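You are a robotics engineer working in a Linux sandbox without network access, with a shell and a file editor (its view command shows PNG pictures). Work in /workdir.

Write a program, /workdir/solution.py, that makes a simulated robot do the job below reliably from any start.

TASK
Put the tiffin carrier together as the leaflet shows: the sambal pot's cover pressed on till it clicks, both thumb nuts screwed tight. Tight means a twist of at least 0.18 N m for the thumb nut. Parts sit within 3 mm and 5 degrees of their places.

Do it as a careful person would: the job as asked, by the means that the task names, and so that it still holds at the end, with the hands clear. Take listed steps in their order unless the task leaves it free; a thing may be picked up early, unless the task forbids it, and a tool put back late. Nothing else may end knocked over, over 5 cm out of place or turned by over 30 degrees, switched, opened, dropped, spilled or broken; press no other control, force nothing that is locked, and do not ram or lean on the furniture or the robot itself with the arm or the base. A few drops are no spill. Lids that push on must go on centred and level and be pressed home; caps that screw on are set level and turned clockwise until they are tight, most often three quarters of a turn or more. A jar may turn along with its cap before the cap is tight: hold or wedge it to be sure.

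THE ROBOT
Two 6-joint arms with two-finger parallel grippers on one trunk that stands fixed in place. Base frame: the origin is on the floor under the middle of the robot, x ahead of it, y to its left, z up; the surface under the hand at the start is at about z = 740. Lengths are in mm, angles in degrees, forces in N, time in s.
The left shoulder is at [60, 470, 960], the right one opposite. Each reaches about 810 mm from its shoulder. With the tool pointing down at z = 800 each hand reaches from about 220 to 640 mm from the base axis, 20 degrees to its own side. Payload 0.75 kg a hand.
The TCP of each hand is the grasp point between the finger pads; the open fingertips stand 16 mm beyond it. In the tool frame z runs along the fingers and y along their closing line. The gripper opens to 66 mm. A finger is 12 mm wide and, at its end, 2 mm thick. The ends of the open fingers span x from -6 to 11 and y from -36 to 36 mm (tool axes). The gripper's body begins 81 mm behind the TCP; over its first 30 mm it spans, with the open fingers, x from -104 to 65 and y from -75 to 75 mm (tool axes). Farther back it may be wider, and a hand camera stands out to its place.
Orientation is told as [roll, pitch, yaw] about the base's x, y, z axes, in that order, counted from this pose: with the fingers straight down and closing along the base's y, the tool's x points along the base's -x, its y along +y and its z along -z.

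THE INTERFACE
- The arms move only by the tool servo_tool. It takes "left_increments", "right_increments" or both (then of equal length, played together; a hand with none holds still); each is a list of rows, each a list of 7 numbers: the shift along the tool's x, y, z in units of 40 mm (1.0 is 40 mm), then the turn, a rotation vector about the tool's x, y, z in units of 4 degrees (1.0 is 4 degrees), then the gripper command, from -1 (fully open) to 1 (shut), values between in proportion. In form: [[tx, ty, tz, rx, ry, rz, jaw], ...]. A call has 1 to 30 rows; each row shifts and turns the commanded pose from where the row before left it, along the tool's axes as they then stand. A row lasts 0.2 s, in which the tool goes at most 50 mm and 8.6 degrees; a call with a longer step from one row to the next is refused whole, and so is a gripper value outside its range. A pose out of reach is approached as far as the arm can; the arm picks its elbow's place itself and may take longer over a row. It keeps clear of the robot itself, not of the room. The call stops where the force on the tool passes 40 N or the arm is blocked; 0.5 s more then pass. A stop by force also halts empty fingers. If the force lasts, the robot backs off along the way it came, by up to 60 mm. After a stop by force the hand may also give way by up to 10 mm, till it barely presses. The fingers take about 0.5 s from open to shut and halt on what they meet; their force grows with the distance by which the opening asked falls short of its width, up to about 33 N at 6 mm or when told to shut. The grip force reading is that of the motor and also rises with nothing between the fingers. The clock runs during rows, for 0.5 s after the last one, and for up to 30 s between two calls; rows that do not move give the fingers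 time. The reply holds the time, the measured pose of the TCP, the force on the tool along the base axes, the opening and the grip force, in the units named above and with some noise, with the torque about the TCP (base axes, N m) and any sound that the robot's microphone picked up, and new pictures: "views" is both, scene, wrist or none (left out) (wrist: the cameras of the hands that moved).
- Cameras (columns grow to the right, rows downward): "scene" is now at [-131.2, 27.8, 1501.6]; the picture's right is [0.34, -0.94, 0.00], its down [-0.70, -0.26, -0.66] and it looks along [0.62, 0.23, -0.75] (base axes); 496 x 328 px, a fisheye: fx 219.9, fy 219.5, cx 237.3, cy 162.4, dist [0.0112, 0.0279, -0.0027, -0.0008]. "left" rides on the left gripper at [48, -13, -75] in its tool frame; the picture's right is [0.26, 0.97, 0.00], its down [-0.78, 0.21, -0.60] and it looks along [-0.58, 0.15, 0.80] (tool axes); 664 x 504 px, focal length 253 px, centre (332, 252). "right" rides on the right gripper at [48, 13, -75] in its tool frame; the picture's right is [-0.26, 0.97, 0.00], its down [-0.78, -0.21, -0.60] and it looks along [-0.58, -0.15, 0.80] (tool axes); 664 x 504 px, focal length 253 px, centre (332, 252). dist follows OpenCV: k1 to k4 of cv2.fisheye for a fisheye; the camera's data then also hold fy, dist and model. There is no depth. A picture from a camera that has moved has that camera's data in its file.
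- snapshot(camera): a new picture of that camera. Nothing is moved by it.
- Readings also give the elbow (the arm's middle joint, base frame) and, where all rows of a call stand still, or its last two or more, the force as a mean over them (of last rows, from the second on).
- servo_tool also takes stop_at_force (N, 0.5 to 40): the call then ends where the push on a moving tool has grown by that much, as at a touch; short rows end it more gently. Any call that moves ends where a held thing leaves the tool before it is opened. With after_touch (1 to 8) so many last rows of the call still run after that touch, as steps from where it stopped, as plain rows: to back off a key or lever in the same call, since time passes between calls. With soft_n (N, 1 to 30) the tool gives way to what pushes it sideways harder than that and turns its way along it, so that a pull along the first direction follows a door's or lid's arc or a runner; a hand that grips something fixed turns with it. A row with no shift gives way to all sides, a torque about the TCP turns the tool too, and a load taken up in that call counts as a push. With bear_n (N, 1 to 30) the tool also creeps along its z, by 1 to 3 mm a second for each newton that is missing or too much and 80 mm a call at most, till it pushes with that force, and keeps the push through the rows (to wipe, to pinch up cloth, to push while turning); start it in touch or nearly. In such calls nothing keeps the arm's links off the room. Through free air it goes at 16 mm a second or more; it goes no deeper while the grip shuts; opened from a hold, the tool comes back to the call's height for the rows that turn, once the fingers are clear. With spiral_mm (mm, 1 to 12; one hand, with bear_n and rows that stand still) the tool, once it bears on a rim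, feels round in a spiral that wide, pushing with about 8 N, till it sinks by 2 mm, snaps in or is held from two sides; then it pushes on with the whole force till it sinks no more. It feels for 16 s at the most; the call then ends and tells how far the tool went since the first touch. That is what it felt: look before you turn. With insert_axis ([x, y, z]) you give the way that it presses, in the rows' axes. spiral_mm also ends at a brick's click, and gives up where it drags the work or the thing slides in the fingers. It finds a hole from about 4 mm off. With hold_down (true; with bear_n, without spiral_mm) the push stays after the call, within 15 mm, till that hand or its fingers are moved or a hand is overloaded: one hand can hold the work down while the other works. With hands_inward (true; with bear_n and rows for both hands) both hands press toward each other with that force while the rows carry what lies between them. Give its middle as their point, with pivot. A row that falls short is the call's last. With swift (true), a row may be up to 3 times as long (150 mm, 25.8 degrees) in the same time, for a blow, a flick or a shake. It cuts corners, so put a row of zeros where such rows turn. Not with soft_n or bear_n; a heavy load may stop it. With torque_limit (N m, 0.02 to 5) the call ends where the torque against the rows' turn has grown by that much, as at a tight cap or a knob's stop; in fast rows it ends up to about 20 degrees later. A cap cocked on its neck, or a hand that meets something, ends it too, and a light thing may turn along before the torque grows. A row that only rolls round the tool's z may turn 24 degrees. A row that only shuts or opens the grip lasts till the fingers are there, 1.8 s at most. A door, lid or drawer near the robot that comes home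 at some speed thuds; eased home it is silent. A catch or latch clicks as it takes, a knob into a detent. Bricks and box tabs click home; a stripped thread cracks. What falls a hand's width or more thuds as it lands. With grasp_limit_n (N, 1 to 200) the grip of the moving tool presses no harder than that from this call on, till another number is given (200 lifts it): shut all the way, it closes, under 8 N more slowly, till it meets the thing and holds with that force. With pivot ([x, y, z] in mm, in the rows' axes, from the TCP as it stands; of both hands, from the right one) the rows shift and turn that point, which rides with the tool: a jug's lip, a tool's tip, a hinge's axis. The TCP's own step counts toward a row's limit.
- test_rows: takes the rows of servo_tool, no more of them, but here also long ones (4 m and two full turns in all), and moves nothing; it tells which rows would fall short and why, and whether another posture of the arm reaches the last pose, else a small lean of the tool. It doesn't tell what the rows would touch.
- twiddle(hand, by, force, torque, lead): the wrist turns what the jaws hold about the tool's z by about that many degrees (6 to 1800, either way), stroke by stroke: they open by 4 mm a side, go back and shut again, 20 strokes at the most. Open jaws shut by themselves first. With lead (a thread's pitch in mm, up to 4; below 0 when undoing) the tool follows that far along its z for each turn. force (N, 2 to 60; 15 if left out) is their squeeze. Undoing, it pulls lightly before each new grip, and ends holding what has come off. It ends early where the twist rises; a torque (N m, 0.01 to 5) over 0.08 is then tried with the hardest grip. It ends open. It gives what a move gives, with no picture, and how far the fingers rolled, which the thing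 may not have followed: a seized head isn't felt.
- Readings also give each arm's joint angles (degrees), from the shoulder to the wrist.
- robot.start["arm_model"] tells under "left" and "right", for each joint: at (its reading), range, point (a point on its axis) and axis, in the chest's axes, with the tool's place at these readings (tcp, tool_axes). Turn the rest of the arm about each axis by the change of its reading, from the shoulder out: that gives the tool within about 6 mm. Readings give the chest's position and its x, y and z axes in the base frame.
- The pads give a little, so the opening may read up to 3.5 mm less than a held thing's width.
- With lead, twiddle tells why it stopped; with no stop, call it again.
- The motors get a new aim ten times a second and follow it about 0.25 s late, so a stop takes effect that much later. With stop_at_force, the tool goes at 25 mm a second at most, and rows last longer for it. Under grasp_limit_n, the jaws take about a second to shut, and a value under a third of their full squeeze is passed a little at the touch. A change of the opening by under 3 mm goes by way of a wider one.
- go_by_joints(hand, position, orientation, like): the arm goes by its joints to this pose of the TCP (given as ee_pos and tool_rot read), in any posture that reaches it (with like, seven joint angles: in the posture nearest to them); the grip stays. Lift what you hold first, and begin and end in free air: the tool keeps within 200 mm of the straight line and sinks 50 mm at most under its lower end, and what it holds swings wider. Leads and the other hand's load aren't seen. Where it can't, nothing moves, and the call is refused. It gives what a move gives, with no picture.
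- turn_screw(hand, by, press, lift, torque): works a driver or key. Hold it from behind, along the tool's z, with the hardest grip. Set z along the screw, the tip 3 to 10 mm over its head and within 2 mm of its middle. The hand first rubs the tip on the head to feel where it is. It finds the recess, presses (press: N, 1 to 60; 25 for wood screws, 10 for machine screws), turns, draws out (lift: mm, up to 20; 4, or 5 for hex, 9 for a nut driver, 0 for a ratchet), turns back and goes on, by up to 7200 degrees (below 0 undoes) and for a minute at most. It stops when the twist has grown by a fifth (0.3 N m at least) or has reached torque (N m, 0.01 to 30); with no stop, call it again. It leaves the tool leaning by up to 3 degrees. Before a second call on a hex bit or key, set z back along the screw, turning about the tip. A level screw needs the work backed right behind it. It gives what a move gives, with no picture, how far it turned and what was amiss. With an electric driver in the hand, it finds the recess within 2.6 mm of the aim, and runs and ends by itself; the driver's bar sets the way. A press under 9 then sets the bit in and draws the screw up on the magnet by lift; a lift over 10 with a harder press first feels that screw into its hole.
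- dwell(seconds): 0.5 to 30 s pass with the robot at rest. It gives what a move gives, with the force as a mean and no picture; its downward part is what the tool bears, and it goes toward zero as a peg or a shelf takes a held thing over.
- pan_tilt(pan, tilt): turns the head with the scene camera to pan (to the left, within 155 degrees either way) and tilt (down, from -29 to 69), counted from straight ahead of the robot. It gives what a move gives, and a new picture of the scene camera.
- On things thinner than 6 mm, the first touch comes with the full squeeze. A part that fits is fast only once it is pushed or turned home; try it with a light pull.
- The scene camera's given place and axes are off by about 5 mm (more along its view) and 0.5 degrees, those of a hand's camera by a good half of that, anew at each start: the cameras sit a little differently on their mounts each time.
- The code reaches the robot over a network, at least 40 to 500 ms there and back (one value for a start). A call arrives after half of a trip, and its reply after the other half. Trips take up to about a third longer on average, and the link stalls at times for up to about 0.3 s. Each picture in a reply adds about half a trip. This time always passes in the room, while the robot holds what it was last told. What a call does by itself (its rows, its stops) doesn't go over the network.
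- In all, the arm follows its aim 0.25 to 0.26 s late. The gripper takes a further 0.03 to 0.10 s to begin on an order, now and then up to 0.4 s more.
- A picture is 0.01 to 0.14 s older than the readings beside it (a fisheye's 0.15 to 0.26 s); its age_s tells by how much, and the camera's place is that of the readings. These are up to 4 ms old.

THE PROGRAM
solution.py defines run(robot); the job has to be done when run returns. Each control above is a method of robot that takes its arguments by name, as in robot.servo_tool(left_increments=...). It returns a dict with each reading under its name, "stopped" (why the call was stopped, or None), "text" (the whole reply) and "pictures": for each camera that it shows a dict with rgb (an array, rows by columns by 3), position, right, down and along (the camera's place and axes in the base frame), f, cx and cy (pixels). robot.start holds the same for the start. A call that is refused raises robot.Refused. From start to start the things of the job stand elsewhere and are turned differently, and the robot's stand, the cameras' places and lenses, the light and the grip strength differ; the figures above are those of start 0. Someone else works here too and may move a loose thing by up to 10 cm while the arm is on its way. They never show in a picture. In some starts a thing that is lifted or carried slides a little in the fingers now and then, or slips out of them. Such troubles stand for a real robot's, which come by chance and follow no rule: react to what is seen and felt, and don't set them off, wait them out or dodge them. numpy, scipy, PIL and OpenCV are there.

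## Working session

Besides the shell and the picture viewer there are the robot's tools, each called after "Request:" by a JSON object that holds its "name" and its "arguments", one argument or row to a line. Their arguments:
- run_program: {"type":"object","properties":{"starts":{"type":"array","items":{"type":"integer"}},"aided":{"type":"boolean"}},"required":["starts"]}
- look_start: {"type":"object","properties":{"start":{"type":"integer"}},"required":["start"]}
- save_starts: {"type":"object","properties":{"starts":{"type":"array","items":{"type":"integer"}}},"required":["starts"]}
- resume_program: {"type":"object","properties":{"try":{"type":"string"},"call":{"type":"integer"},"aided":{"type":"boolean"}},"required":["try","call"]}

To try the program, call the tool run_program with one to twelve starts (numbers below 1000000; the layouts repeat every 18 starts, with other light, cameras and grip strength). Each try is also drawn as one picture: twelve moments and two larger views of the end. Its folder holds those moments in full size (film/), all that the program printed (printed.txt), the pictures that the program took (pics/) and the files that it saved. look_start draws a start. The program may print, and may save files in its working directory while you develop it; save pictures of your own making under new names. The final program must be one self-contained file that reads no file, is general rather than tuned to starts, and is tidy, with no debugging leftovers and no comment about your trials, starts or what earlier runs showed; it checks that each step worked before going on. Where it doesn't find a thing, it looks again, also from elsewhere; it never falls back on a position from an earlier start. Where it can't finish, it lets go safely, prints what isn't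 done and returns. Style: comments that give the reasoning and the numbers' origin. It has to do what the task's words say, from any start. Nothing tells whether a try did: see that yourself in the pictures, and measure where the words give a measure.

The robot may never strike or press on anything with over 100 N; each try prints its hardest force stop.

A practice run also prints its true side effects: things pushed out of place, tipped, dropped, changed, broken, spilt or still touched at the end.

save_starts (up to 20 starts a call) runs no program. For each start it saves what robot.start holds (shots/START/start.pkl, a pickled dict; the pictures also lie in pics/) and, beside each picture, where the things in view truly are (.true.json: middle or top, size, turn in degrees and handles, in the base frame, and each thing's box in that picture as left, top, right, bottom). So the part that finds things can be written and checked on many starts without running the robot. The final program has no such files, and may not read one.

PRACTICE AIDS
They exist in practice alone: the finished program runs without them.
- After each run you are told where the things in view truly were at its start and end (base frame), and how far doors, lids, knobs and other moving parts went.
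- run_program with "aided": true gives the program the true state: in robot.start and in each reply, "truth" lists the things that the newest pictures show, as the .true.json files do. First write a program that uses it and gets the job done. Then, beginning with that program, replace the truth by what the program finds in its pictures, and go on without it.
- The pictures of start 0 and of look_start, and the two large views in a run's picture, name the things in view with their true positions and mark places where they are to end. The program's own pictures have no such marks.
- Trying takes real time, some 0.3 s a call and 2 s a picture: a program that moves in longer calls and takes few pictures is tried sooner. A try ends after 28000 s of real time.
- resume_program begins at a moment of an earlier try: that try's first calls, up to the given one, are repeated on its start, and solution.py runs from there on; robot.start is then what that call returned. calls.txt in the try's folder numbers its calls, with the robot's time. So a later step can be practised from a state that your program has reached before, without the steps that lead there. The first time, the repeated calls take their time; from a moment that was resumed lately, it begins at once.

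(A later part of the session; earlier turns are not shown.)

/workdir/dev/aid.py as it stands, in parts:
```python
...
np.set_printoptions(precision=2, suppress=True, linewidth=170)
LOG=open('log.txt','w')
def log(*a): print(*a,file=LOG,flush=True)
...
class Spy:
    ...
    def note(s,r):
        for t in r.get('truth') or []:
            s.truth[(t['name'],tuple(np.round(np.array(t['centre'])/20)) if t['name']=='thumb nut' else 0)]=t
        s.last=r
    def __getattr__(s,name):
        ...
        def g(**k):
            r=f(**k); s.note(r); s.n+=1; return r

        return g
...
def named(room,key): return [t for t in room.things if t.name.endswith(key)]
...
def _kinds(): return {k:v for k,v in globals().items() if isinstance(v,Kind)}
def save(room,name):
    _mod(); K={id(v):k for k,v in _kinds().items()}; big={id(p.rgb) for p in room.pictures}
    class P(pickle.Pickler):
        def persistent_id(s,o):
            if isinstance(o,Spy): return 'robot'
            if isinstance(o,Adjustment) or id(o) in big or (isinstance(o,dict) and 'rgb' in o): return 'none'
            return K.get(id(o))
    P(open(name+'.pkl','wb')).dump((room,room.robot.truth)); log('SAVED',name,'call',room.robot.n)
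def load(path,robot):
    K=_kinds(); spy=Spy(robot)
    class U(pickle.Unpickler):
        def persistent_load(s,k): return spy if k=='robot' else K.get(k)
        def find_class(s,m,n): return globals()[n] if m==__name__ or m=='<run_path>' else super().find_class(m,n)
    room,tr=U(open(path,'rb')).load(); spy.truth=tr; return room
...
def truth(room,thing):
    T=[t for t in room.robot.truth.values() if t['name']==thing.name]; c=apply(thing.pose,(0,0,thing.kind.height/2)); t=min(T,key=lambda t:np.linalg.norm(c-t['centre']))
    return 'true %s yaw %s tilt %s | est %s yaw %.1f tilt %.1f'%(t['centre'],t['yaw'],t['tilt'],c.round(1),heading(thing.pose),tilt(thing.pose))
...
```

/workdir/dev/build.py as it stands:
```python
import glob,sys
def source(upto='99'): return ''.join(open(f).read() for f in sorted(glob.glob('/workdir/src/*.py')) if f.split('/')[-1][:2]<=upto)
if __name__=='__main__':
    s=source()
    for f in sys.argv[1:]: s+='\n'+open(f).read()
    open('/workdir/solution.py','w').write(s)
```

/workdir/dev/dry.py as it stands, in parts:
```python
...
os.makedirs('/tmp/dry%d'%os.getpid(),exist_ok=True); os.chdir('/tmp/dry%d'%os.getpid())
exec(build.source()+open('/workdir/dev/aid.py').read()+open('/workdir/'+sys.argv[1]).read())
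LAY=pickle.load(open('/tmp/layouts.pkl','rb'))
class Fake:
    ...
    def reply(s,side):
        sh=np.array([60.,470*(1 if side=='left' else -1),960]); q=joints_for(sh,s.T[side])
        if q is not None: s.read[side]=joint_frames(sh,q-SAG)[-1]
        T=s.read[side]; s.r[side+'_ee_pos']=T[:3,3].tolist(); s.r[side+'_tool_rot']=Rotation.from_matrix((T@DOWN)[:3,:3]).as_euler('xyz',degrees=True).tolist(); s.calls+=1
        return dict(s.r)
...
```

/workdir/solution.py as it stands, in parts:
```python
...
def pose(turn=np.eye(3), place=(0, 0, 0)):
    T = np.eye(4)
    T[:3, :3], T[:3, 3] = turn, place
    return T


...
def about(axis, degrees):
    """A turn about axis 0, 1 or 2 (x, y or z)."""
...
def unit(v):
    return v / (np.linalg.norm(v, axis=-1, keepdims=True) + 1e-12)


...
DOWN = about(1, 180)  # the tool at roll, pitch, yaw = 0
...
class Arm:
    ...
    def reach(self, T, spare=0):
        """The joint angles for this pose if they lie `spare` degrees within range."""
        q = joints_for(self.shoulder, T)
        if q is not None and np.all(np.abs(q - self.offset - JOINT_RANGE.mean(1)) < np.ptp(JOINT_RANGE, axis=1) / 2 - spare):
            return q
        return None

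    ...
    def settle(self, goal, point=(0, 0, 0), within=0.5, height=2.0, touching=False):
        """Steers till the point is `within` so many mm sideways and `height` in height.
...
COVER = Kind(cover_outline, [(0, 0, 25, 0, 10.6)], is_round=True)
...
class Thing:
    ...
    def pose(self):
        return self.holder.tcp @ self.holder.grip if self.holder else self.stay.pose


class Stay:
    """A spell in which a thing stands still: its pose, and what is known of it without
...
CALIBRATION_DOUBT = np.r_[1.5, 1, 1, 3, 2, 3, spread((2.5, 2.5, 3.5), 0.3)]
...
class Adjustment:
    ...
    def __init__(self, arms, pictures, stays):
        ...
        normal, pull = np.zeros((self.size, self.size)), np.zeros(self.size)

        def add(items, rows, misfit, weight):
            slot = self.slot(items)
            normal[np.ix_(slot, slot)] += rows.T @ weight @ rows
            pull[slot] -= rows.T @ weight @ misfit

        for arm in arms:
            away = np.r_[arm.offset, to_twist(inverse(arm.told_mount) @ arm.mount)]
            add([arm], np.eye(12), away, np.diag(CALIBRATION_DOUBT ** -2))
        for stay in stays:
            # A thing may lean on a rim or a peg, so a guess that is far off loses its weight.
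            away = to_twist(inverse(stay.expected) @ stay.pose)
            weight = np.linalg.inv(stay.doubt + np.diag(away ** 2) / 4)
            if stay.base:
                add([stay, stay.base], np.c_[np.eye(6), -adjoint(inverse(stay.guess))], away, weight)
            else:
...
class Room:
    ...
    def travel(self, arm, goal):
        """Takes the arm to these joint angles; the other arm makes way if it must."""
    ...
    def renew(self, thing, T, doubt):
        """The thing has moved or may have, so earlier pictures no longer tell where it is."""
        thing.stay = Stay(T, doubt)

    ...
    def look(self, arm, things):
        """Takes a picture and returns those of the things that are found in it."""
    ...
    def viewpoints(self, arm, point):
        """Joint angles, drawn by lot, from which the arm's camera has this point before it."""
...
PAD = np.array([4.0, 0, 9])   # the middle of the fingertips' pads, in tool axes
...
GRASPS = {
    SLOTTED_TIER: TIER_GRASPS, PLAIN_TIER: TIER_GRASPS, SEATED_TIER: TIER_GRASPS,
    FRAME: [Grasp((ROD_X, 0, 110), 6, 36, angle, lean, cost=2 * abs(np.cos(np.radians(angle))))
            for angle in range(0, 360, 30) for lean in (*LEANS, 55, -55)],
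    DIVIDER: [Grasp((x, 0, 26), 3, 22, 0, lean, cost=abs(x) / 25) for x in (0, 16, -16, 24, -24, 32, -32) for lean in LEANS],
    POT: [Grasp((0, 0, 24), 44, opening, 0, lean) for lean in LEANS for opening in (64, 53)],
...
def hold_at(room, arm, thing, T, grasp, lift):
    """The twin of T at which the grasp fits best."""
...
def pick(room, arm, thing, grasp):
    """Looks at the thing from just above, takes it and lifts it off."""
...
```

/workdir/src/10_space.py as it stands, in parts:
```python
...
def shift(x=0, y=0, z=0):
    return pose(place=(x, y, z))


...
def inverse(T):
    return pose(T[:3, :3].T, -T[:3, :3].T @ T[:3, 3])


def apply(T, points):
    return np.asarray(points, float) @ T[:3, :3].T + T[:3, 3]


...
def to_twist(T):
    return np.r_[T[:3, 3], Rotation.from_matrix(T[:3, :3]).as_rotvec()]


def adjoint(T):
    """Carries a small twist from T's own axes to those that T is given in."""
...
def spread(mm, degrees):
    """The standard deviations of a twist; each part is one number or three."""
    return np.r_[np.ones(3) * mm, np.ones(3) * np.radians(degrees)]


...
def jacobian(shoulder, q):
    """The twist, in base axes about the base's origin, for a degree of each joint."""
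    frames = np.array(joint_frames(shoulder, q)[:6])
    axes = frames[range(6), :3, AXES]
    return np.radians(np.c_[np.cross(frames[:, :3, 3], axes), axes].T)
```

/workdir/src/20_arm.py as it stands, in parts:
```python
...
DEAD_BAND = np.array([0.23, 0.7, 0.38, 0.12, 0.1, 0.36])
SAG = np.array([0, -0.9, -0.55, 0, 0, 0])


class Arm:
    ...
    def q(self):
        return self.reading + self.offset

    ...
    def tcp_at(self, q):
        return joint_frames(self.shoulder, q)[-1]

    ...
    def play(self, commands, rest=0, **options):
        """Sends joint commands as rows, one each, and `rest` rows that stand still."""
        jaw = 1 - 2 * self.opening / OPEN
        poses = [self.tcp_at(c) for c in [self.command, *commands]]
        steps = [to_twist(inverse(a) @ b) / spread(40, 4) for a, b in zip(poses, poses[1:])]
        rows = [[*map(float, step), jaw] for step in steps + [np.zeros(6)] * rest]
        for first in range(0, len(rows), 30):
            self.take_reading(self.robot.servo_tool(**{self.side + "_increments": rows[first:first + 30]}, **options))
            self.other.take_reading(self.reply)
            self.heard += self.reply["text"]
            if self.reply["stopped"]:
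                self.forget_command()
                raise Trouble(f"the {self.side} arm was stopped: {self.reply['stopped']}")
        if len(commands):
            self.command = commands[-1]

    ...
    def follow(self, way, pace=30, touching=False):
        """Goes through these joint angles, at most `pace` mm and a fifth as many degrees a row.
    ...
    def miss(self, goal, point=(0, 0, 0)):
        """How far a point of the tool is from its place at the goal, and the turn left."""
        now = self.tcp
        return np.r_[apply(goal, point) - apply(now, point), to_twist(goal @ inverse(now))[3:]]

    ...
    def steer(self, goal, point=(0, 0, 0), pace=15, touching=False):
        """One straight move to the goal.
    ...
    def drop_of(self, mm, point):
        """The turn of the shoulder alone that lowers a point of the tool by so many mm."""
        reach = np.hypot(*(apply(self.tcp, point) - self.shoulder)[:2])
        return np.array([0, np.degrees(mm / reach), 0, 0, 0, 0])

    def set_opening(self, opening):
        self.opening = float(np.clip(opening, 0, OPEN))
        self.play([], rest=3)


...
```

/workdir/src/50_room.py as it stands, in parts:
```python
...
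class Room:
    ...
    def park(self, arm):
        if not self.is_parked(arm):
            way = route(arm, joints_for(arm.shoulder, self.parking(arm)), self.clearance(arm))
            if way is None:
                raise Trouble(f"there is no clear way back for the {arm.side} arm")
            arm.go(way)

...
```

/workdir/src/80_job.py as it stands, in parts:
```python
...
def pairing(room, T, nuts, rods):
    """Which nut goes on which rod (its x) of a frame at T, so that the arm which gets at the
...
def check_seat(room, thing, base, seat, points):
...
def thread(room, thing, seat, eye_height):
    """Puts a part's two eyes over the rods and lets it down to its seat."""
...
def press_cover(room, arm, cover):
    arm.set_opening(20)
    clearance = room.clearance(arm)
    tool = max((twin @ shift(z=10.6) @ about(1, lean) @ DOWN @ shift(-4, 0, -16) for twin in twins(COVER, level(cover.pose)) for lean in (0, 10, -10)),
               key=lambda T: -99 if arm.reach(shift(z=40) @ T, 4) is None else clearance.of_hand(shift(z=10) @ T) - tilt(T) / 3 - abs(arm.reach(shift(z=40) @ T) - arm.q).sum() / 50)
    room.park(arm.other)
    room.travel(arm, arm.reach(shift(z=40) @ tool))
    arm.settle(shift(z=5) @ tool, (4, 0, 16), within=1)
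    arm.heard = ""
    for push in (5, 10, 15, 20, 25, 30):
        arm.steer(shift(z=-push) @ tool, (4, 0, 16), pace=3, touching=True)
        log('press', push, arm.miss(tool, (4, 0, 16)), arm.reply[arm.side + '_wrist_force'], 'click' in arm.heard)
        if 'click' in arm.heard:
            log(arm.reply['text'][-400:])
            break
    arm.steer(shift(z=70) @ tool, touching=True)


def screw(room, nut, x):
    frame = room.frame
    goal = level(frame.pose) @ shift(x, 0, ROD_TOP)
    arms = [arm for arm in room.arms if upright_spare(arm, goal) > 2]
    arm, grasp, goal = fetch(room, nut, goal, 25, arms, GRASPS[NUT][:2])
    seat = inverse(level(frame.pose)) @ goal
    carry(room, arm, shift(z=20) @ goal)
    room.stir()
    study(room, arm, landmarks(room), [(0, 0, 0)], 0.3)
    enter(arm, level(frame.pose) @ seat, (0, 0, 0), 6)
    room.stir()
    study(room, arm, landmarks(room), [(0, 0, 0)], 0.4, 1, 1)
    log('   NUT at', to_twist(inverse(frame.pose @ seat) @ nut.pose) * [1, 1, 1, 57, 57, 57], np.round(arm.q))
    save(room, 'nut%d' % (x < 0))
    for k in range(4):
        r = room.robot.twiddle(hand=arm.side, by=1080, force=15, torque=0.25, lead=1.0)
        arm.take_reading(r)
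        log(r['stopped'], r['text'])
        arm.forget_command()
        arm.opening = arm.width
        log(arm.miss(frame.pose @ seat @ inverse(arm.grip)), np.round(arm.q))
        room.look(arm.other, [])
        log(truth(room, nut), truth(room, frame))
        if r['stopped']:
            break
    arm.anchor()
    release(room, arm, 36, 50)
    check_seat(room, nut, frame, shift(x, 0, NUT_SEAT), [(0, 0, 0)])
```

```bash
cd /workdir; tail -8 runs/012_start1/calls.txt | cut -c1-400; grep -il "click" runs/012_start*/*.txt; python3 - <<'EOF'
import numpy as np,glob
np.set_printoptions(precision=2,suppress=True,linewidth=160)
for f in sorted(glob.glob('/workdir/runs/012_start[012]/stiff.txt')):
    D=np.loadtxt(f)
    for sg in (1,-1):
        d=D[D[:,0]==sg]; q=np.radians(d[:,1:7]); e=np.radians(d[:,7:13]); tau=d[:,13:19]; out=[]
        for j in range(6):
            g=np.c_[np.ones(len(d)),np.sin(q[:,1]+.196),np.cos(q[:,1]+q[:,2]),np.cos(q[:,1]+q[:,2]+q[:,4])]
            A=np.c_[e[:,j],g]; c=np.linalg.lstsq(A,tau[:,j],rcond=None)[0]; out.append((c[0],np.std(A@c-tau[:,j]),np.std(tau[:,j])))
        print(f[-18:-10],sg,len(d),*np.array(out).T)
D=np.loadtxt('/workdir/runs/012_start2/stiff.txt'); print(D[-8:,7:])
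EOF
```

```text
316 678.1 s servo_tool
317 679.7 s servo_tool
318 681.6 s servo_tool
319 683.7 s servo_tool
320 686.4 s servo_tool
321 689.0 s servo_tool
322 691.6 s servo_tool
323 694.7 s servo_tool
2_start0 1 154 [ -58.9   -62.14 -200.25   -6.15   38.21   -9.54] [0.44 1.3  1.26 0.24 1.32 0.05] [0.47 1.52 2.1  0.24 1.36 0.07]
2_start0 -1 117 [ -40.3  -133.69 -200.9   -15.03   30.79   -6.72] [0.68 1.54 1.17 0.23 1.34 0.05] [0.7  2.46 2.08 0.25 1.38 0.06]
2_start1 1 143 [ -17.11  -75.82 -171.43    0.5   -20.53  -11.49] [0.57 1.26 1.39 0.2  1.28 0.05] [0.58 1.53 1.94 0.21 1.33 0.07]
2_start1 -1 100 [ -45.96 -139.65 -195.63  -15.42  -42.81   -6.92] [0.44 1.51 1.33 0.19 1.21 0.06] [0.49 2.65 2.05 0.21 1.26 0.07]
2_start2 1 167 [ -46.24  -52.92 -140.01  -10.04   27.93  -10.67] [0.46 1.33 1.59 0.19 1.45 0.06] [0.49 1.49 2.12 0.2  1.47 0.09]
2_start2 -1 129 [ -21.37 -118.26 -113.82   -2.29  -26.58   -8.53] [0.55 1.79 1.71 0.2  1.44 0.06] [0.56 2.47 2.15 0.2  1.48 0.08]
[[ -0.26  -1.1    0.78  -0.18  -0.57  -0.29   0.35  -1.69  -0.98   0.28   0.01   0.1 ]
 [ -0.31  -1.77   0.18   0.04  -0.2    0.04   0.21  -0.97  -2.62   0.05  -1.87  -0.11]
 [ -0.34  -0.3    0.47   0.06  -0.29  -0.65   0.35  -6.36  -4.9    0.25  -1.06   0.07]
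 [ -0.04   0.18   0.56  -0.36  -0.45  -0.    -0.23  -7.42  -5.2    0.08  -0.79  -0.06]
 [ -0.32   0.44   1.07  -0.02  -0.94  -0.6    0.15  -9.1   -4.42   0.17   0.79   0.04]
 [ -0.08   0.87   1.27  -0.24  -1.34  -0.16   0.34  -8.96  -1.96   0.16   2.76  -0.16]
 [ -0.2    1.4    1.26  -0.2   -1.41  -0.52   0.12 -12.47  -5.36   0.3    1.68   0.08]
 [ -0.07   2.04   1.09  -0.16  -1.36  -0.48   0.16 -12.99  -4.06   0.31   3.06  -0.01]]
```

```bash
cd /workdir; python3 - <<'EOF'
p='src/20_arm.py'; s=open(p).read()
s=s.replace('''SAG = np.array([0, -0.9, -0.55, 0, 0, 0])
''','''SAG = np.array([0, -0.9, -0.55, 0, 0, 0])
STIFFNESS = np.radians([43, 265, 227, 10.4, 37, 10.4])   # N m for a degree, from the force readings against the lag
''')
s=s.replace('''        poses = [self.tcp_at(c) for c in [self.command, *commands]]
        steps = [to_twist(inverse(a) @ b) / spread(40, 4) for a, b in zip(poses, poses[1:])]
        rows =''','''        steps = []
        for a, b in zip([self.command, *commands], commands):
            twist = to_twist(inverse(self.tcp_at(a)) @ self.tcp_at(b))
            count = int(max(np.linalg.norm(twist[:3]) / 45, np.degrees(np.linalg.norm(twist[3:])) / 8)) + 1
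            poses = [self.tcp_at(c) for c in np.linspace(a, b, count + 1)]
            steps += [to_twist(inverse(u) @ v) / spread(40, 4) for u, v in zip(poses, poses[1:])]
        rows =''')
s=s.replace('''    def set_opening(''','''    def push(self, newtons, point):
        """Presses straight down with a point of the tool that is in touch.  Each joint is
        sent ahead by what it yields under that load, so nothing is pushed sideways."""
        levers = np.degrees(adjoint(shift(*-apply(self.tcp, point))) @ jacobian(self.shoulder, self.q))[2] / 1000
        lead = -newtons * levers / STIFFNESS
        lead += np.clip(lead, -DEAD_BAND, DEAD_BAND)
        self.play(list(np.linspace(self.command, self.reading + self.sag + lead, 5)[1:]), rest=2)

    def set_opening(''')
open(p,'w').write(s)
p='src/80_job.py'; s=open(p).read()
a=s.index("    for push in (5, 10"); b=s.index("def screw(")
s=s[:a]+'''    arm.follow([arm.q + arm.drop_of(9, (4, 0, 16))], pace=3, touching=True)
    for push in (8, 14, 20, 26, 32):
        arm.push(push, (4, 0, 16))
        log('press', push, arm.miss(tool, (4, 0, 16)), arm.reply[arm.side + '_wrist_force'], 'click' in arm.heard)
        if 'click' in arm.heard:
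            break
    log(arm.reply['text'])
    arm.push(0, (4, 0, 16))
    arm.steer(shift(z=70) @ tool, touching=True)


'''+s[b:]
open(p,'w').write(s)
p='dev/aid.py'; s=open(p).read()
s=s.replace("r=f(**k); s.note(r); s.n+=1; return r\n","r=f(**k); s.note(r); s.n+=1; print(s.n,name,r['text'].replace('\\n',' | '),file=TEXT,flush=True); return r\n")
s=s.replace("LOG=open('log.txt','w')","LOG=open('log.txt','w'); TEXT=open('text.txt','w')")
s=s.replace("def save(room,name):","def resume(run,name,robot):\n    room=load(f'/workdir/runs/{run}/{name}.pkl',robot); n=[l for l in open(f'/workdir/runs/{run}/log.txt') if l.startswith('SAVED '+name)][-1]; room.robot.n=int(n.split()[3]); return room\ndef save(room,name):")
open(p,'w').write(s)
EOF
cat > dev/probe6.py <<'EOF'
import traceback
def run(robot):
  try:
    room=resume('012_start2','cover',robot)
    N=lambda k:named(room,k)[0]; O=[(0,0,0)]; frame=room.frame
    press_cover(room,room.arms[1],N('cover'))
    check_seat(room,N('cover'),N('pot'),shift(z=22),O)
    thread(room,N('lid'),141.5,7)
    thread(room,N('handle'),152,0); save(room,'handle')
    for nut,x in pairing(room,frame.pose,named(room,'nut'),(69,-69))[1][:1]: screw(room,nut,x)
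    for a in room.arms: room.park(a)
  except Exception: log(traceback.format_exc())
  log('cpu',time.process_time())
EOF
python3 dev/build.py dev/aid.py dev/probe6.py; sed -n 361,366p runs/012_start2/calls.txt
```

```text
361 617.2 s servo_tool
362 617.4 s snapshot
363 618.2 s snapshot
364 620.4 s servo_tool
365 624.4 s servo_tool
366 625.4 s servo_tool
```

Request:
{"name": "resume_program", "arguments": {
  "try": "012_start2",
  "call": 363,
  "aided": true
}}

```text
start 2: the program ran to its end; ended at 643 s after 14 calls; force stops 0; side effects: none; picture: runs/013_start2/film.png
truly, at the start (base frame, mm): tiffin frame middle [496.0, 44.0, 824.0], turned -92.0 degrees; green tiffin tier middle [391.0, 407.0, 769.0], turned -90.0 degrees; yellow tiffin tier middle [555.0, 368.0, 769.0], turned 167.0 degrees; pink tiffin tier middle [332.0, 46.0, 765.0], turned 120.0 degrees; tier divider middle [394.0, 267.0, 762.0], turned -90.0 degrees; sambal pot middle [341.0, 218.0, 759.0], turned 177.0 degrees; tiffin lid middle [438.0, -351.0, 757.0], turned -179.0 degrees; tiffin handle middle [682.0, -347.0, 766.0], turned -86.0 degrees; sambal pot cover middle [608.0, -338.0, 750.0], turned -127.0 degrees; thumb nut middle [624.0, -39.0, 748.0], turned -26.0 degrees; thumb nut middle [361.0, -207.0, 752.0], turned 92.0 degrees; black tier tray middle [464.0, 347.0, 747.0], turned -90.0 degrees; black lid tray middle [492.0, -275.0, 745.0], turned -89.0 degrees
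truly, at the end (base frame, mm): tiffin frame middle [330.0, -9.0, 824.0], turned -24.0 degrees; green tiffin tier middle [331.0, -9.0, 770.0], turned 156.0 degrees; yellow tiffin tier middle [331.0, -9.0, 816.0], turned 156.0 degrees; pink tiffin tier middle [330.0, -8.0, 862.0], turned 155.0 degrees; sambal pot middle [329.0, -9.0, 857.0], turned -83.0 degrees; tiffin lid middle [438.0, -351.0, 757.0], turned -179.0 degrees; tiffin handle middle [682.0, -347.0, 766.0], turned -86.0 degrees; sambal pot cover middle [329.0, -8.0, 871.0], turned -146.0 degrees; thumb nut middle [624.0, -39.0, 748.0], turned -26.0 degrees; thumb nut middle [361.0, -207.0, 752.0], turned 92.0 degrees; black tier tray middle [464.0, 347.0, 747.0], turned -90.0 degrees; black lid tray middle [492.0, -275.0, 745.0], turned -89.0 degrees
```

```bash
cd /workdir; cut -c1-900 runs/013_start2/log.txt | grep -v "^    "; tail -4 runs/013_start2/text.txt | cut -c1-300
```

```text
press 8 [ 0.5  -0.04 -0.69  0.01 -0.    0.  ] [-0.5, -1.0, 9.5] False
press 14 [ 0.44  0.05 -0.51  0.01  0.    0.  ] [1.0, 1.5, 15.7] False
press 20 [ 0.41  0.06 -0.42  0.01  0.    0.  ] [0.6, 1.2, 21.3] False
press 26 [ 0.36  0.08 -0.33  0.01  0.   -0.  ] [2.2, 4.0, 28.3] False
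press 32 [ 0.34  0.31 -0.24  0.01  0.01 -0.  ] [-2.3, -2.8, 31.1] False
t: 639.6
left_ee_pos: [308.5, 397.9, 1027.1]
left_tool_rot: [-2.7, 0.6, 1.8]
left_wrist_force: [2.0, -1.9, -1.8]
left_mean force: [0.89, -1.04, -1.74]
left_ft_torque: [0.03, -0.06, 0.09]
left_grip_width: 51.5
left_finger_force: 0.0
left_joint angles: [14.0, -18.7, 0.0, 115.7, 2.8, 82.9, 15.5]
left_elbow: [22.0, 480.2, 1263.1]
right_ee_pos: [330.3, -10.1, 895.1]
right_tool_rot: [-0.3, 1.8, -25.5]
right_wrist_force: [-2.3, -2.8, 31.1]
right_mean force: [-1.94, -1.86, 31.26]
right_ft_torque: [0.19, -0.08, 0.02]
right_grip_width: 20.0
right_finger_force: 0.1
right_joint angles: [58.9, 40.5, 0.0, 60.0, 1.9, 79.9, 84.0]
right_elbow: [184.2, -263.9, 1148.9]
right joints allow a turn about the tool's z of: [90.0, -260.0]
chest position: [-0.3, -0.0, 960.0]
chest axes: [[1.0, 0.0, 0.0003], [0.0, 1.0, 0.0], [-0.0003, 0.0, 1.0]]
head pan, tilt: [0.5, 58.0]
Traceback (most recent call last):
  File "solution.py", line 1642, in run
  File "solution.py", line 1445, in check_seat
  File "solution.py", line 1127, in measure
  File "solution.py", line 1055, in adjust
AttributeError: 'Picture' object has no attribute 'sightings'

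cpu 1.23088698
374 servo_tool t: 637.8 | left_ee_pos: [308.7, 398.0, 1027.0] | left_tool_rot: [-2.7, 0.7, 1.8] | left_wrist_force: [1.8, -0.9, -1.9] | left_mean force: [0.99, -1.19, -2.06] | left_ft_torque: [0.05, -0.04, 0.1] | left_grip_width: 51.5 | left_finger_force: 0.0 | left_joint angles: [14.0, -18.6, 0.0, 
375 servo_tool t: 639.6 | left_ee_pos: [308.5, 397.9, 1027.1] | left_tool_rot: [-2.7, 0.6, 1.8] | left_wrist_force: [2.0, -1.9, -1.8] | left_mean force: [0.89, -1.04, -1.74] | left_ft_torque: [0.03, -0.06, 0.09] | left_grip_width: 51.5 | left_finger_force: 0.0 | left_joint angles: [14.0, -18.7, 0.0,
376 servo_tool t: 641.5 | left_ee_pos: [308.6, 397.9, 1027.2] | left_tool_rot: [-2.7, 0.6, 1.8] | left_wrist_force: [0.4, -1.3, -1.2] | left_mean force: [0.87, -1.08, -1.54] | left_ft_torque: [0.0, -0.03, 0.08] | left_grip_width: 51.5 | left_finger_force: 0.0 | left_joint angles: [14.0, -18.7, 0.0, 
377 servo_tool t: 643.4 | left_ee_pos: [308.7, 397.9, 1027.4] | left_tool_rot: [-2.7, 0.6, 1.8] | left_wrist_force: [1.6, -0.1, -0.7] | left_ft_torque: [-0.02, -0.05, 0.08] | left_grip_width: 51.5 | left_finger_force: 0.0 | left_joint angles: [14.0, -18.7, 0.0, 115.7, 2.8, 82.9, 15.4] | left_elbow: 
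```

```bash
cd /workdir; tr '|' '\n' < runs/013_start2/text.txt | sed 's/^ //' | grep -v "^left_\|^right_\|^chest\|^head\|^[0-9]* servo_tool t:\|^right joints" | sort | uniq -c | cut -c1-300; ls runs/013_start2 runs/013_start2/film; tail -5 runs/013_start2/printed.txt; grep -n "cover" runs/012_start2/log.txt | grep "look" | tail -12 | cut -c1-150
```

```text
      1 left joints allow a turn about the tool's z of: [190.0, -160.0] 
runs/013_start2:
calls.txt
film
film.png
log.txt
pics
printed.txt
sights.pkl
solution.py
stiff.txt
text.txt

runs/013_start2/film:
00_0s.png
01_24s.png
02_63s.png
03_86s.png
04_113s.png
05_146s.png
06_208s.png
07_269s.png
08_332s.png
09_412s.png
10_565s.png
11_643s.png
276:   look 68 right sambal pot cover match 0.82 share 1.00 [-0.67 -0.49 -1.5   0.4   0.02 -0.18] sd 3.0
282:   look 69 left sambal pot cover match 0.77 share 0.72 [-0.16 -0.34 -2.28 -1.84  0.38  0.01] sd 4.1
286:   look 70 left sambal pot cover match 0.83 share 0.78 [-0.61 -0.36 -0.83  0.54 -0.43 -0.08] sd 1.2
290:   look 71 right sambal pot cover match 0.85 share 0.87 [-0.08  0.   -0.02  0.66  0.55  1.72] sd 0.5
297:   look 72 right sambal pot cover match 0.78 share 1.00 [-1.06 -0.38  1.85 -2.23  2.37  0.1 ] sd 3.6
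300:   look 73 left sambal pot cover match 0.89 share 1.00 [ 0.19 -0.13 -0.43  2.14 -2.04  0.04] sd 0.9
```

```bash
cd /workdir; grep "cover match" runs/012_start0/log.txt runs/012_start1/log.txt | cut -c1-110; python3 dev/zoom.py 012_start2 cover 68,69,70,71,72,73 400; cp /tmp/m.png /tmp/m1.png; python3 - <<'EOF'
import cv2,glob
fs=sorted(f for f in glob.glob('/workdir/runs/011_start0/pics/*.png') if 'scene' not in f and '/000_' not in f)
import numpy as np
ims=[cv2.imread(fs[k])[::-1,::-1] for k in (6,13)]
cv2.imwrite('/tmp/m2.png',np.hstack(ims))
EOF
```

```text
runs/012_start0/log.txt:   look 66 right sambal pot cover match 0.93 share 1.00 [-5.47 -3.05 -1.98  0.22  0.24
runs/012_start0/log.txt:   look 67 right sambal pot cover match 0.80 share 0.92 [ 0.21 -1.37 -0.98  0.43 -0.62
runs/012_start0/log.txt:   look 68 left sambal pot cover match 0.90 share 0.56 [ 0.32  0.85 -0.65 -0.23  0.32 
runs/012_start0/log.txt:   look 69 left sambal pot cover match 0.93 share 0.81 [ 0.74  0.49 -1.72 -0.28  1.87 
runs/012_start0/log.txt:   look 70 left sambal pot cover match 0.98 share 0.60 [-0.57  1.24 -1.54  0.27 -0.04 
runs/012_start0/log.txt:   look 71 right sambal pot cover match 0.86 share 1.00 [ 3.45  0.05  3.53 -0.78  9.81
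runs/012_start0/log.txt:   look 72 left sambal pot cover match 0.93 share 1.00 [-0.53  0.72  0.96  0.05  0.43 
runs/012_start1/log.txt:   look 64 right sambal pot cover match 1.00 share 1.00 [-2.53 -2.81  0.33 -0.12  0.16
runs/012_start1/log.txt:   look 65 left sambal pot cover match 0.78 share 0.66 [ 2.    2.3  -2.69  2.14 -0.84 
runs/012_start1/log.txt:   look 66 left sambal pot cover match 0.87 share 0.42 [-0.   -1.67  0.07 -1.33 -0.34 
runs/012_start1/log.txt:   look 67 left sambal pot cover match 0.86 share 0.49 [-0.65 -0.07 -0.18 -0.4   0.38 
runs/012_start1/log.txt:   look 68 left sambal pot cover match 0.95 share 0.59 [-0.63 -0.37 -0.97 -0.09  0.5  
runs/012_start1/log.txt:   look 69 left sambal pot cover match 0.78 share 0.73 [ 0.38 -0.41 -1.63  0.53  0.41 
runs/012_start1/log.txt:   look 70 left sambal pot cover match 0.82 share 0.69 [ 0.74  0.06 -1.17  0.64 -0.21 
runs/012_start1/log.txt:   look 71 right sambal pot cover match 0.86 share 0.86 [ 0.2  -0.37 -0.52  0.05  0.4 
runs/012_start1/log.txt:   look 72 right sambal pot cover match 0.89 share 1.00 [ 0.14 -3.16  1.03  6.21 -3.22
runs/012_start1/log.txt:   look 73 left sambal pot cover match 0.93 share 0.62 [-0.31  0.9   3.66  4.79  3.07 
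68 0.82 1.0
69 0.87 0.72
70 0.83 0.78
71 0.85 0.87
72 0.81 1.0
73 0.89 1.0
```

View /tmp/m1.png

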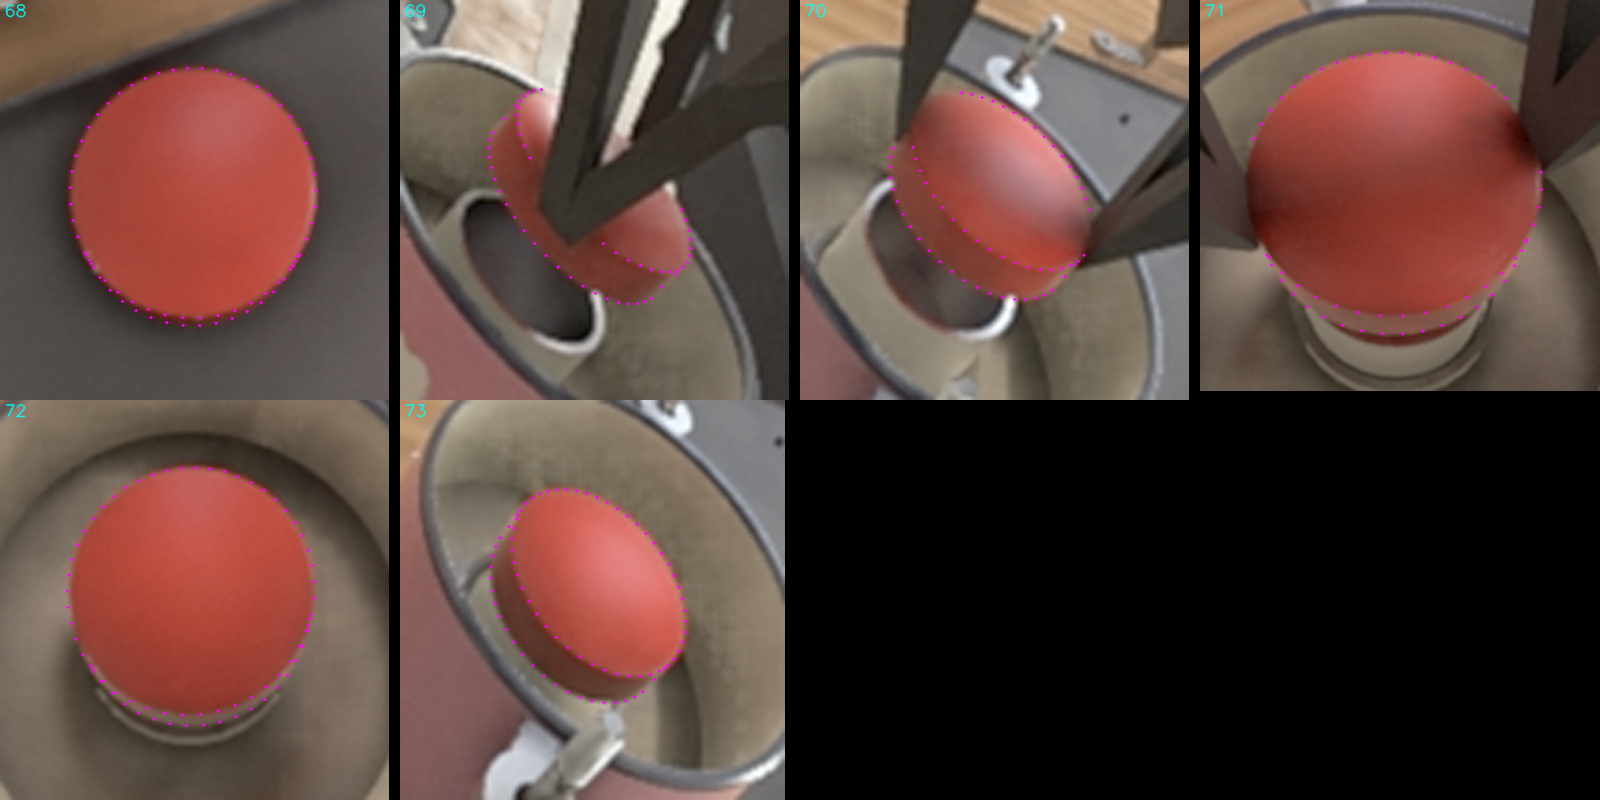

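```bash
cd /workdir; sed -i "s/(isinstance(o,dict) and 'rgb' in o)/(isinstance(o,dict) and 'rgb' in o and 'position' in o)/" dev/aid.py; cat > dev/probe6.py <<'EOF'
import traceback
def run(robot):
  global CALIBRATION_DOUBT
  try:
    room=resume('012_start2','cover',robot); room.pictures=[]; CALIBRATION_DOUBT=CALIBRATION_DOUBT/8
    for a in room.arms: a.cal0=np.r_[a.offset,to_twist(inverse(a.told_mount)@a.mount)]
    for t in room.things: t.stay=Stay(t.pose,spread(.5,.3))
    N=lambda k:named(room,k)[0]; O=[(0,0,0)]; frame=room.frame; arm=room.arms[1]; cover=N('cover')
    g=GRASPS[COVER][1]; tool=hold_at(room,arm,cover,cover.pose,g,40)@g.tool; arm.set_opening(59); room.travel(arm,arm.reach(shift(z=40)@tool)); room.travel(arm.other,next(room.viewpoints(arm.other,cover.pose[:3,3])))
    arm.settle(shift(z=15)@tool,PAD,1); arm.settle(tool,PAD,1,1.5,True); arm.set_opening(0); room.look(arm.other,[]); log(truth(room,cover),truth(room,N('pot')))
    arm.follow([arm.q-arm.drop_of(4,PAD)],2,True); room.look(arm.other,[]); log('pulled',truth(room,cover),truth(room,N('pot')))
    arm.follow([arm.q+arm.drop_of(6,PAD)],2,True)
    for f in (8,16,24,32): arm.push(f,PAD); log(f,arm.miss(tool,PAD),arm.reply['right_wrist_force'])
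    arm.push(0,PAD); room.look(arm.other,[]); log('pushed',truth(room,cover),truth(room,N('pot')))
    arm.set_opening(59); arm.steer(shift(z=70)@tool)
    check_seat(room,N('cover'),N('pot'),shift(z=22),O)
    thread(room,N('lid'),141.5,7)
    thread(room,N('handle'),152,0); save(room,'handle')
    for nut,x in pairing(room,frame.pose,named(room,'nut'),(69,-69))[1][:1]: screw(room,nut,x)
    for a in room.arms: room.park(a)
  except Exception: log(traceback.format_exc())
  log('cpu',time.process_time())
EOF
python3 dev/build.py dev/aid.py dev/probe6.py; sed -i 's/away = np.r_\[arm.offset,/away = -arm.cal0 + np.r_[arm.offset,/' solution.py
cat > dev/odd.sh <<'EOF'
#!/bin/bash
# lines of the replies that are not readings
awk -F' \\| ' '{split($1,a," "); for(i=1;i<=NF;i++){ s=$i; if(i==1){sub(/^[0-9]+ [a-z_]+ /,"",s)}; if(s !~ /^(left_|right_|chest|head|t:|(left|right) joints allow|$)/) print a[1],a[2],s}}' $1/text.txt | grep -v "snapshot" | cut -c1-${2:-260}
EOF
chmod +x dev/odd.sh
```

```text
(no output)
```

Request:
{"name": "resume_program", "arguments": {
  "try": "012_start2",
  "call": 363,
  "aided": true
}}

```text
start 2: the program ran to its end; ended at 1045 s after 199 calls; force stops 0; side effects: none; picture: runs/014_start2/film.png
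truly, at the start (base frame, mm): tiffin frame middle [496.0, 44.0, 824.0], turned -92.0 degrees; green tiffin tier middle [391.0, 407.0, 769.0], turned -90.0 degrees; yellow tiffin tier middle [555.0, 368.0, 769.0], turned 167.0 degrees; pink tiffin tier middle [332.0, 46.0, 765.0], turned 120.0 degrees; tier divider middle [394.0, 267.0, 762.0], turned -90.0 degrees; sambal pot middle [341.0, 218.0, 759.0], turned 177.0 degrees; tiffin lid middle [438.0, -351.0, 757.0], turned -179.0 degrees; tiffin handle middle [682.0, -347.0, 766.0], turned -86.0 degrees; sambal pot cover middle [608.0, -338.0, 750.0], turned -127.0 degrees; thumb nut middle [624.0, -39.0, 748.0], turned -26.0 degrees; thumb nut middle [361.0, -207.0, 752.0], turned 92.0 degrees; black tier tray middle [464.0, 347.0, 747.0], turned -90.0 degrees; black lid tray middle [492.0, -275.0, 745.0], turned -89.0 degrees
truly, at the end (base frame, mm): tiffin frame middle [340.0, -2.0, 824.0], turned -22.0 degrees; green tiffin tier middle [340.0, -2.0, 770.0], turned 158.0 degrees; yellow tiffin tier middle [340.0, -2.0, 816.0], turned 158.0 degrees; pink tiffin tier middle [339.0, -2.0, 862.0], turned 158.0 degrees; tiffin lid middle [339.0, -2.0, 894.0], turned 158.0 degrees; tiffin handle middle [341.0, -3.0, 918.0], turned -22.0 degrees; thumb nut middle [276.0, 24.0, 911.0], turned -169.0 degrees; thumb nut middle [361.0, -207.0, 752.0], turned 92.0 degrees; black tier tray middle [464.0, 347.0, 747.0], turned -90.0 degrees; black lid tray middle [492.0, -275.0, 745.0], turned -89.0 degrees
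```

```bash
cd /workdir; grep -v "^   look\|^   view\|^    \|^left_\|^right_\|^chest\|^head" runs/014_start2/log.txt | cut -c1-230; dev/odd.sh runs/014_start2
```

```text
true [329.0, -7.0, 871.0] yaw -147.0 tilt 0 | est [329.1  -7.8 870.5] yaw -24.7 tilt 1.0 true [329.0, -7.0, 857.0] yaw -84.0 tilt 0 | est [329.8  -7.9 856.1] yaw -24.8 tilt 0.7
pulled true [329.0, -7.0, 871.0] yaw -147.0 tilt 0 | est [329.1  -7.8 870.5] yaw -24.7 tilt 1.0 true [329.0, -7.0, 857.0] yaw -84.0 tilt 0 | est [329.8  -7.9 856.1] yaw -24.8 tilt 0.7
8 [-0.36 -0.28 -0.26 -0.    0.   -0.  ] [3.0, 6.7, 13.2]
16 [-0.38 -0.19  0.03 -0.    0.01 -0.  ] [-0.3, 0.0, 18.1]
24 [-0.51  0.46  3.01  0.    0.01 -0.01] [-3.1, -4.0, 22.9]
32 [ 0.35  3.13 17.79  0.03  0.   -0.01] [4.0, 9.5, 24.4]
pushed true [328.0, -11.0, 871.0] yaw -148.0 tilt 0 | est [329.1  -7.8 870.5] yaw -24.7 tilt 1.0 true [329.0, -7.0, 857.0] yaw -84.0 tilt 0 | est [329.8  -7.9 856.1] yaw -24.8 tilt 0.7
  measured blur 0.24 true [331.0, -7.0, 871.0] yaw -149.0 tilt 0 | est [331.2  -7.  870.8] yaw -23.8 tilt 1.4 true [330.0, -8.0, 862.0] yaw 156.0 tilt 0 | est [331.2  -8.3 861.3] yaw 155.8 tilt 0.5
SEAT sambal pot cover [ 0.23  0.59  2.29 -0.07 -0.86  0.4 ] true [331.0, -7.0, 871.0] yaw -149.0 tilt 0 | est [331.2  -7.  870.8] yaw -23.8 tilt 1.4
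fetch tiffin lid right [ 0.  0. 18.] 0.0
pick tiffin lid right miss [ 0.42  0.42 -0.39  0.25 -0.09 -0.09] [17. 29. 18. -0. 42. 17.]
   width 20.0 20.0
   settled [-0.16 -0.19  1.45 -0.01 -0.09 -0.  ]
   entered [ 0.04  0.06  6.71  0.58 -0.38 -0.05]
  measured blur 0.47 true [330.0, -10.0, 908.0] yaw 156.0 tilt 0 | est [330.1  -9.7 907.6] yaw -24.6 tilt 0.4 true [330.0, -9.0, 824.0] yaw -24.0 tilt 0 | est [330.   -8.8 824.1] yaw 155.6 tilt 0.2
   EYES [ 0.19 -0.92 -6.61  0.19 -0.49 -6.93]
   lower [-0.86 -0.88 -1.63 -0.19  0.16 -0.11] [0.6, 1.2, 2.1] 20.0
   lower [-0.86 -0.89 -0.73 -0.2   0.16 -0.02] [4.3, 4.4, 1.0] 20.0
   lower [-0.77 -0.8  -0.63 -0.2   0.17  0.08] [1.7, 3.0, 0.8] 20.0
  measured blur 0.42 true [331.0, -8.0, 894.0] yaw 156.0 tilt 0 | est [330.9  -8.6 894.2] yaw -24.5 tilt 0.1 true [330.0, -9.0, 824.0] yaw -24.0 tilt 0 | est [330.3  -8.9 824.1] yaw 155.9 tilt 0.5
SEAT tiffin lid [ 0.3   0.92  0.04 -0.54 -0.25 -0.44] true [331.0, -8.0, 894.0] yaw 156.0 tilt 0 | est [330.9  -8.6 894.2] yaw -24.5 tilt 0.1
fetch tiffin handle right [ 0.  0. 40.] 2.0
pick tiffin handle right miss [ 0.87 -0.01 -0.41 -0.11 -0.22 -0.09] [ 12.  56. -35.  -3.  50.  99.]
   width 16.9 20.2
  measured blur 0.35 true [329.0, -6.0, 952.0] yaw -24.0 tilt 2 | est [329.4  -7.5 952.2] yaw -24.2 tilt 1.9 true [330.0, -9.0, 824.0] yaw -24.0 tilt 0 | est [330.5  -9.5 824.1] yaw 155.7 tilt 0.3
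   settled [ 0.    0.15  0.22  0.16  0.14 -0.09]
   entered [ 0.24 -0.72  7.7   0.59 -0.28 -0.06]
  measured blur 0.42 true [331.0, -8.0, 925.0] yaw -24.0 tilt 3 | est [331.2  -8.4 925.9] yaw -24.6 tilt 3.1 true [330.0, -9.0, 824.0] yaw -24.0 tilt 0 | est [330.4  -9.5 824. ] yaw 155.6 tilt 0.2
   EYES [  0.76   0.    -4.97   0.86   0.4  -10.24]
   lower [-1.64 -1.   -1.88 -0.62  0.26  0.07] [4.9, 6.7, 1.9] 16.9
   lower [-1.65 -1.1  -1.8  -0.59  0.36  0.27] [-4.2, -6.4, 2.6] 16.9
   lower [-1.52 -1.1  -1.87 -0.39  0.06  0.27] [-5.5, -7.3, 2.8] 16.9
  measured blur 0.36 true [331.0, -10.0, 918.0] yaw -24.0 tilt 0 | est [331.2 -10.2 918.6] yaw -24.5 tilt 0.4 true [330.0, -9.0, 824.0] yaw -24.0 tilt 0 | est [330.5  -9.7 824.1] yaw 155.6 tilt 0.1
SEAT tiffin handle [ 0.54 -0.24  1.77  0.1   0.25 -0.07] true [331.0, -10.0, 918.0] yaw -24.0 tilt 0 | est [331.2 -10.2 918.6] yaw -24.5 tilt 0.4
SAVED handle call 480
aside thumb nut [ 450. -200.  744.] right
pick thumb nut right miss [ 0.26  0.07  1.02 -0.18 -0.13  0.09] [ 38.  65. -41.  -5.  24.   8.]
   width 25.2 20.1
  measured blur 1.32 true [455.0, -198.0, 787.0] yaw 30.0 tilt 2 | est [ 453.7 -198.6  785.9] yaw 89.9 tilt 1.9
   lower [ -3.47  -0.13 -20.94  -0.36   0.56   0.01] [-6.7, -2.9, 3.0] 25.2
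   lower [-2.38 -0.61 -8.83 -0.31  0.68 -0.2 ] [-1.0, -0.6, 2.9] 25.2
   lower [-2.19 -0.07  0.5  -0.25  0.53  0.03] [-3.8, -1.1, 3.6] 25.2
  measured blur 1.36 true [454.0, -200.0, 752.0] yaw 30.0 tilt 0 | est [ 452.6 -200.8  751.8] yaw 89.7 tilt 0.1
fetch thumb nut right [ 0.  0. 11.] 0.0
pick thumb nut right miss [-0.43  0.1  -0.66 -0.05  0.29 -0.15] [ 34.  40.  -2.   1.  51. -56.]
   width 25.2 19.9
   settled [-0.53 -0.13  0.48 -0.01  0.   -0.13]
   entered [ 0.38  0.92  5.45  0.47 -0.47  0.06]
   NUT at [-0.27  0.81 -4.44  1.39  0.72 -0.28] [ 66.  38. -33.   2.  84. -88.]
SAVED nut0 call 548
None t: 992.8
fingers rolled: 241.0
strokes: 4
[ 3.84 -0.99  3.94 -0.05  0.04 -1.67] [ 66.  38. -33.   3.  85. 176.]
true [267.0, 20.0, 912.0] yaw 94.0 tilt 0 | est [264.5  18.6 913.1] yaw -109.4 tilt 3.4 true [342.0, -8.0, 824.0] yaw -24.0 tilt 0 | est [330.1  -8.9 824.2] yaw 155.1 tilt 0.3
the arm has no room for the strokes t: 1022.7
fingers rolled: 3.0
strokes: 3
stopped: the arm has no room for the strokes
[-5.86  3.99  6.1  -0.06  0.04 -1.64] [ 65.  38. -32.   3.  84. 176.]
true [267.0, 20.0, 912.0] yaw 94.0 tilt 0 | est [274.1  13.6 910.9] yaw -110.9 tilt 3.5 true [340.0, -2.0, 824.0] yaw -22.0 tilt 0 | est [330.1  -8.9 824.2] yaw 155.1 tilt 0.3
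  measured blur 0.96 true [276.0, 24.0, 911.0] yaw -169.0 tilt 0 | est [276.2  23.  911.1] yaw 157.1 tilt 0.2 true [340.0, -2.0, 824.0] yaw -22.0 tilt 0 | est [339.7  -1.8 824.2] yaw 157.0 tilt 0.4
SEAT thumb nut [-0.39  1.59  5.67  0.18  0.11  0.11] true [276.0, 24.0, 911.0] yaw -169.0 tilt 0 | est [276.2  23.  911.1] yaw 157.1 tilt 0.2
cpu 46.756389531
549 twiddle fingers rolled: 241.0
549 twiddle strokes: 4
551 twiddle fingers rolled: 3.0
551 twiddle strokes: 3
551 twiddle stopped: the arm has no room for the strokes
```

```bash
cd /workdir; cat > dev/probe6.py <<'EOF'
import traceback
def run(robot):
  global CALIBRATION_DOUBT
  try:
    room=resume('012_start2','cover',robot); room.pictures=[]; CALIBRATION_DOUBT=CALIBRATION_DOUBT/8
    for a in room.arms: a.cal0=np.r_[a.offset,to_twist(inverse(a.told_mount)@a.mount)]
    for t in room.things: t.stay=Stay(t.pose,spread(.5,.3))
    N=lambda k:named(room,k)[0]; O=[(0,0,0)]; frame=room.frame; arm=room.arms[1]; cover=N('cover'); L=arm.other
    g=GRASPS[COVER][1]; pick(room,arm,cover,g)
    for k in range(2):
        room.travel(L,next(room.viewpoints(L,cover.pose[:3,3]))); room.look(L,[]); log('pulled',truth(room,cover),truth(room,N('pot')))
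    room.park(L)
    room.travel(arm,arm.reach(shift(380,-30,1000)@about(0,75)@about(2,0)@DOWN,0) if arm.reach(shift(380,-30,1000)@about(0,75)@DOWN,0) is not None else arm.reach(shift(380,-30,1000)@about(2,60)@about(1,-70)@DOWN))
    for k in range(4):
        best=max(room.viewpoints(L,cover.pose[:3,3]),key=lambda q:-unit((L.tcp_at(q)@L.mount)[:3,3]-cover.pose[:3,3])@cover.pose[:3,2]-np.linalg.norm((L.tcp_at(q)@L.mount)[:3,3]-cover.pose[:3,3])/400+room.rng.uniform(0,.3))
        room.travel(L,best); room.renew(cover,cover.pose,spread(2,2)); room.look(L,[cover])
    save(room,'under')
  except Exception: log(traceback.format_exc())
EOF
python3 dev/build.py dev/aid.py dev/probe6.py; sed -i 's/away = np.r_\[arm.offset,/away = -arm.cal0 + np.r_[arm.offset,/' solution.py
```

```text
(no output)
```

Request:
{"name": "resume_program", "arguments": {
  "try": "012_start2",
  "call": 363,
  "aided": true
}}

```text
start 2: the program ran to its end; ended at 670 s after 26 calls; force stops 0; side effects: tiffin cover is still touched; picture: runs/015_start2/film.png
truly, at the start (base frame, mm): tiffin frame middle [496.0, 44.0, 824.0], turned -92.0 degrees; green tiffin tier middle [391.0, 407.0, 769.0], turned -90.0 degrees; yellow tiffin tier middle [555.0, 368.0, 769.0], turned 167.0 degrees; pink tiffin tier middle [332.0, 46.0, 765.0], turned 120.0 degrees; tier divider middle [394.0, 267.0, 762.0], turned -90.0 degrees; sambal pot middle [341.0, 218.0, 759.0], turned 177.0 degrees; tiffin lid middle [438.0, -351.0, 757.0], turned -179.0 degrees; tiffin handle middle [682.0, -347.0, 766.0], turned -86.0 degrees; sambal pot cover middle [608.0, -338.0, 750.0], turned -127.0 degrees; thumb nut middle [624.0, -39.0, 748.0], turned -26.0 degrees; thumb nut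 middle [361.0, -207.0, 752.0], turned 92.0 degrees; black tier tray middle [464.0, 347.0, 747.0], turned -90.0 degrees; black lid tray middle [492.0, -275.0, 745.0], turned -89.0 degrees
truly, at the end (base frame, mm): tiffin frame middle [330.0, -9.0, 824.0], turned -24.0 degrees; green tiffin tier middle [331.0, -9.0, 770.0], turned 156.0 degrees; yellow tiffin tier middle [331.0, -9.0, 816.0], turned 156.0 degrees; pink tiffin tier middle [329.0, -9.0, 862.0], turned 156.0 degrees; sambal pot middle [376.0, -7.0, 992.0], turned -24.0 degrees; tiffin lid middle [438.0, -351.0, 757.0], turned -179.0 degrees; tiffin handle middle [682.0, -347.0, 766.0], turned -86.0 degrees; sambal pot cover middle [375.0, -21.0, 996.0], turned -158.0 degrees; black lid tray middle [492.0, -275.0, 745.0], turned -89.0 degrees; black tier tray middle [464.0, 347.0, 747.0], turned -90.0 degrees; tiffin leaflet middle [780.0, -4.0, 873.0], turned -86.0 degrees
```

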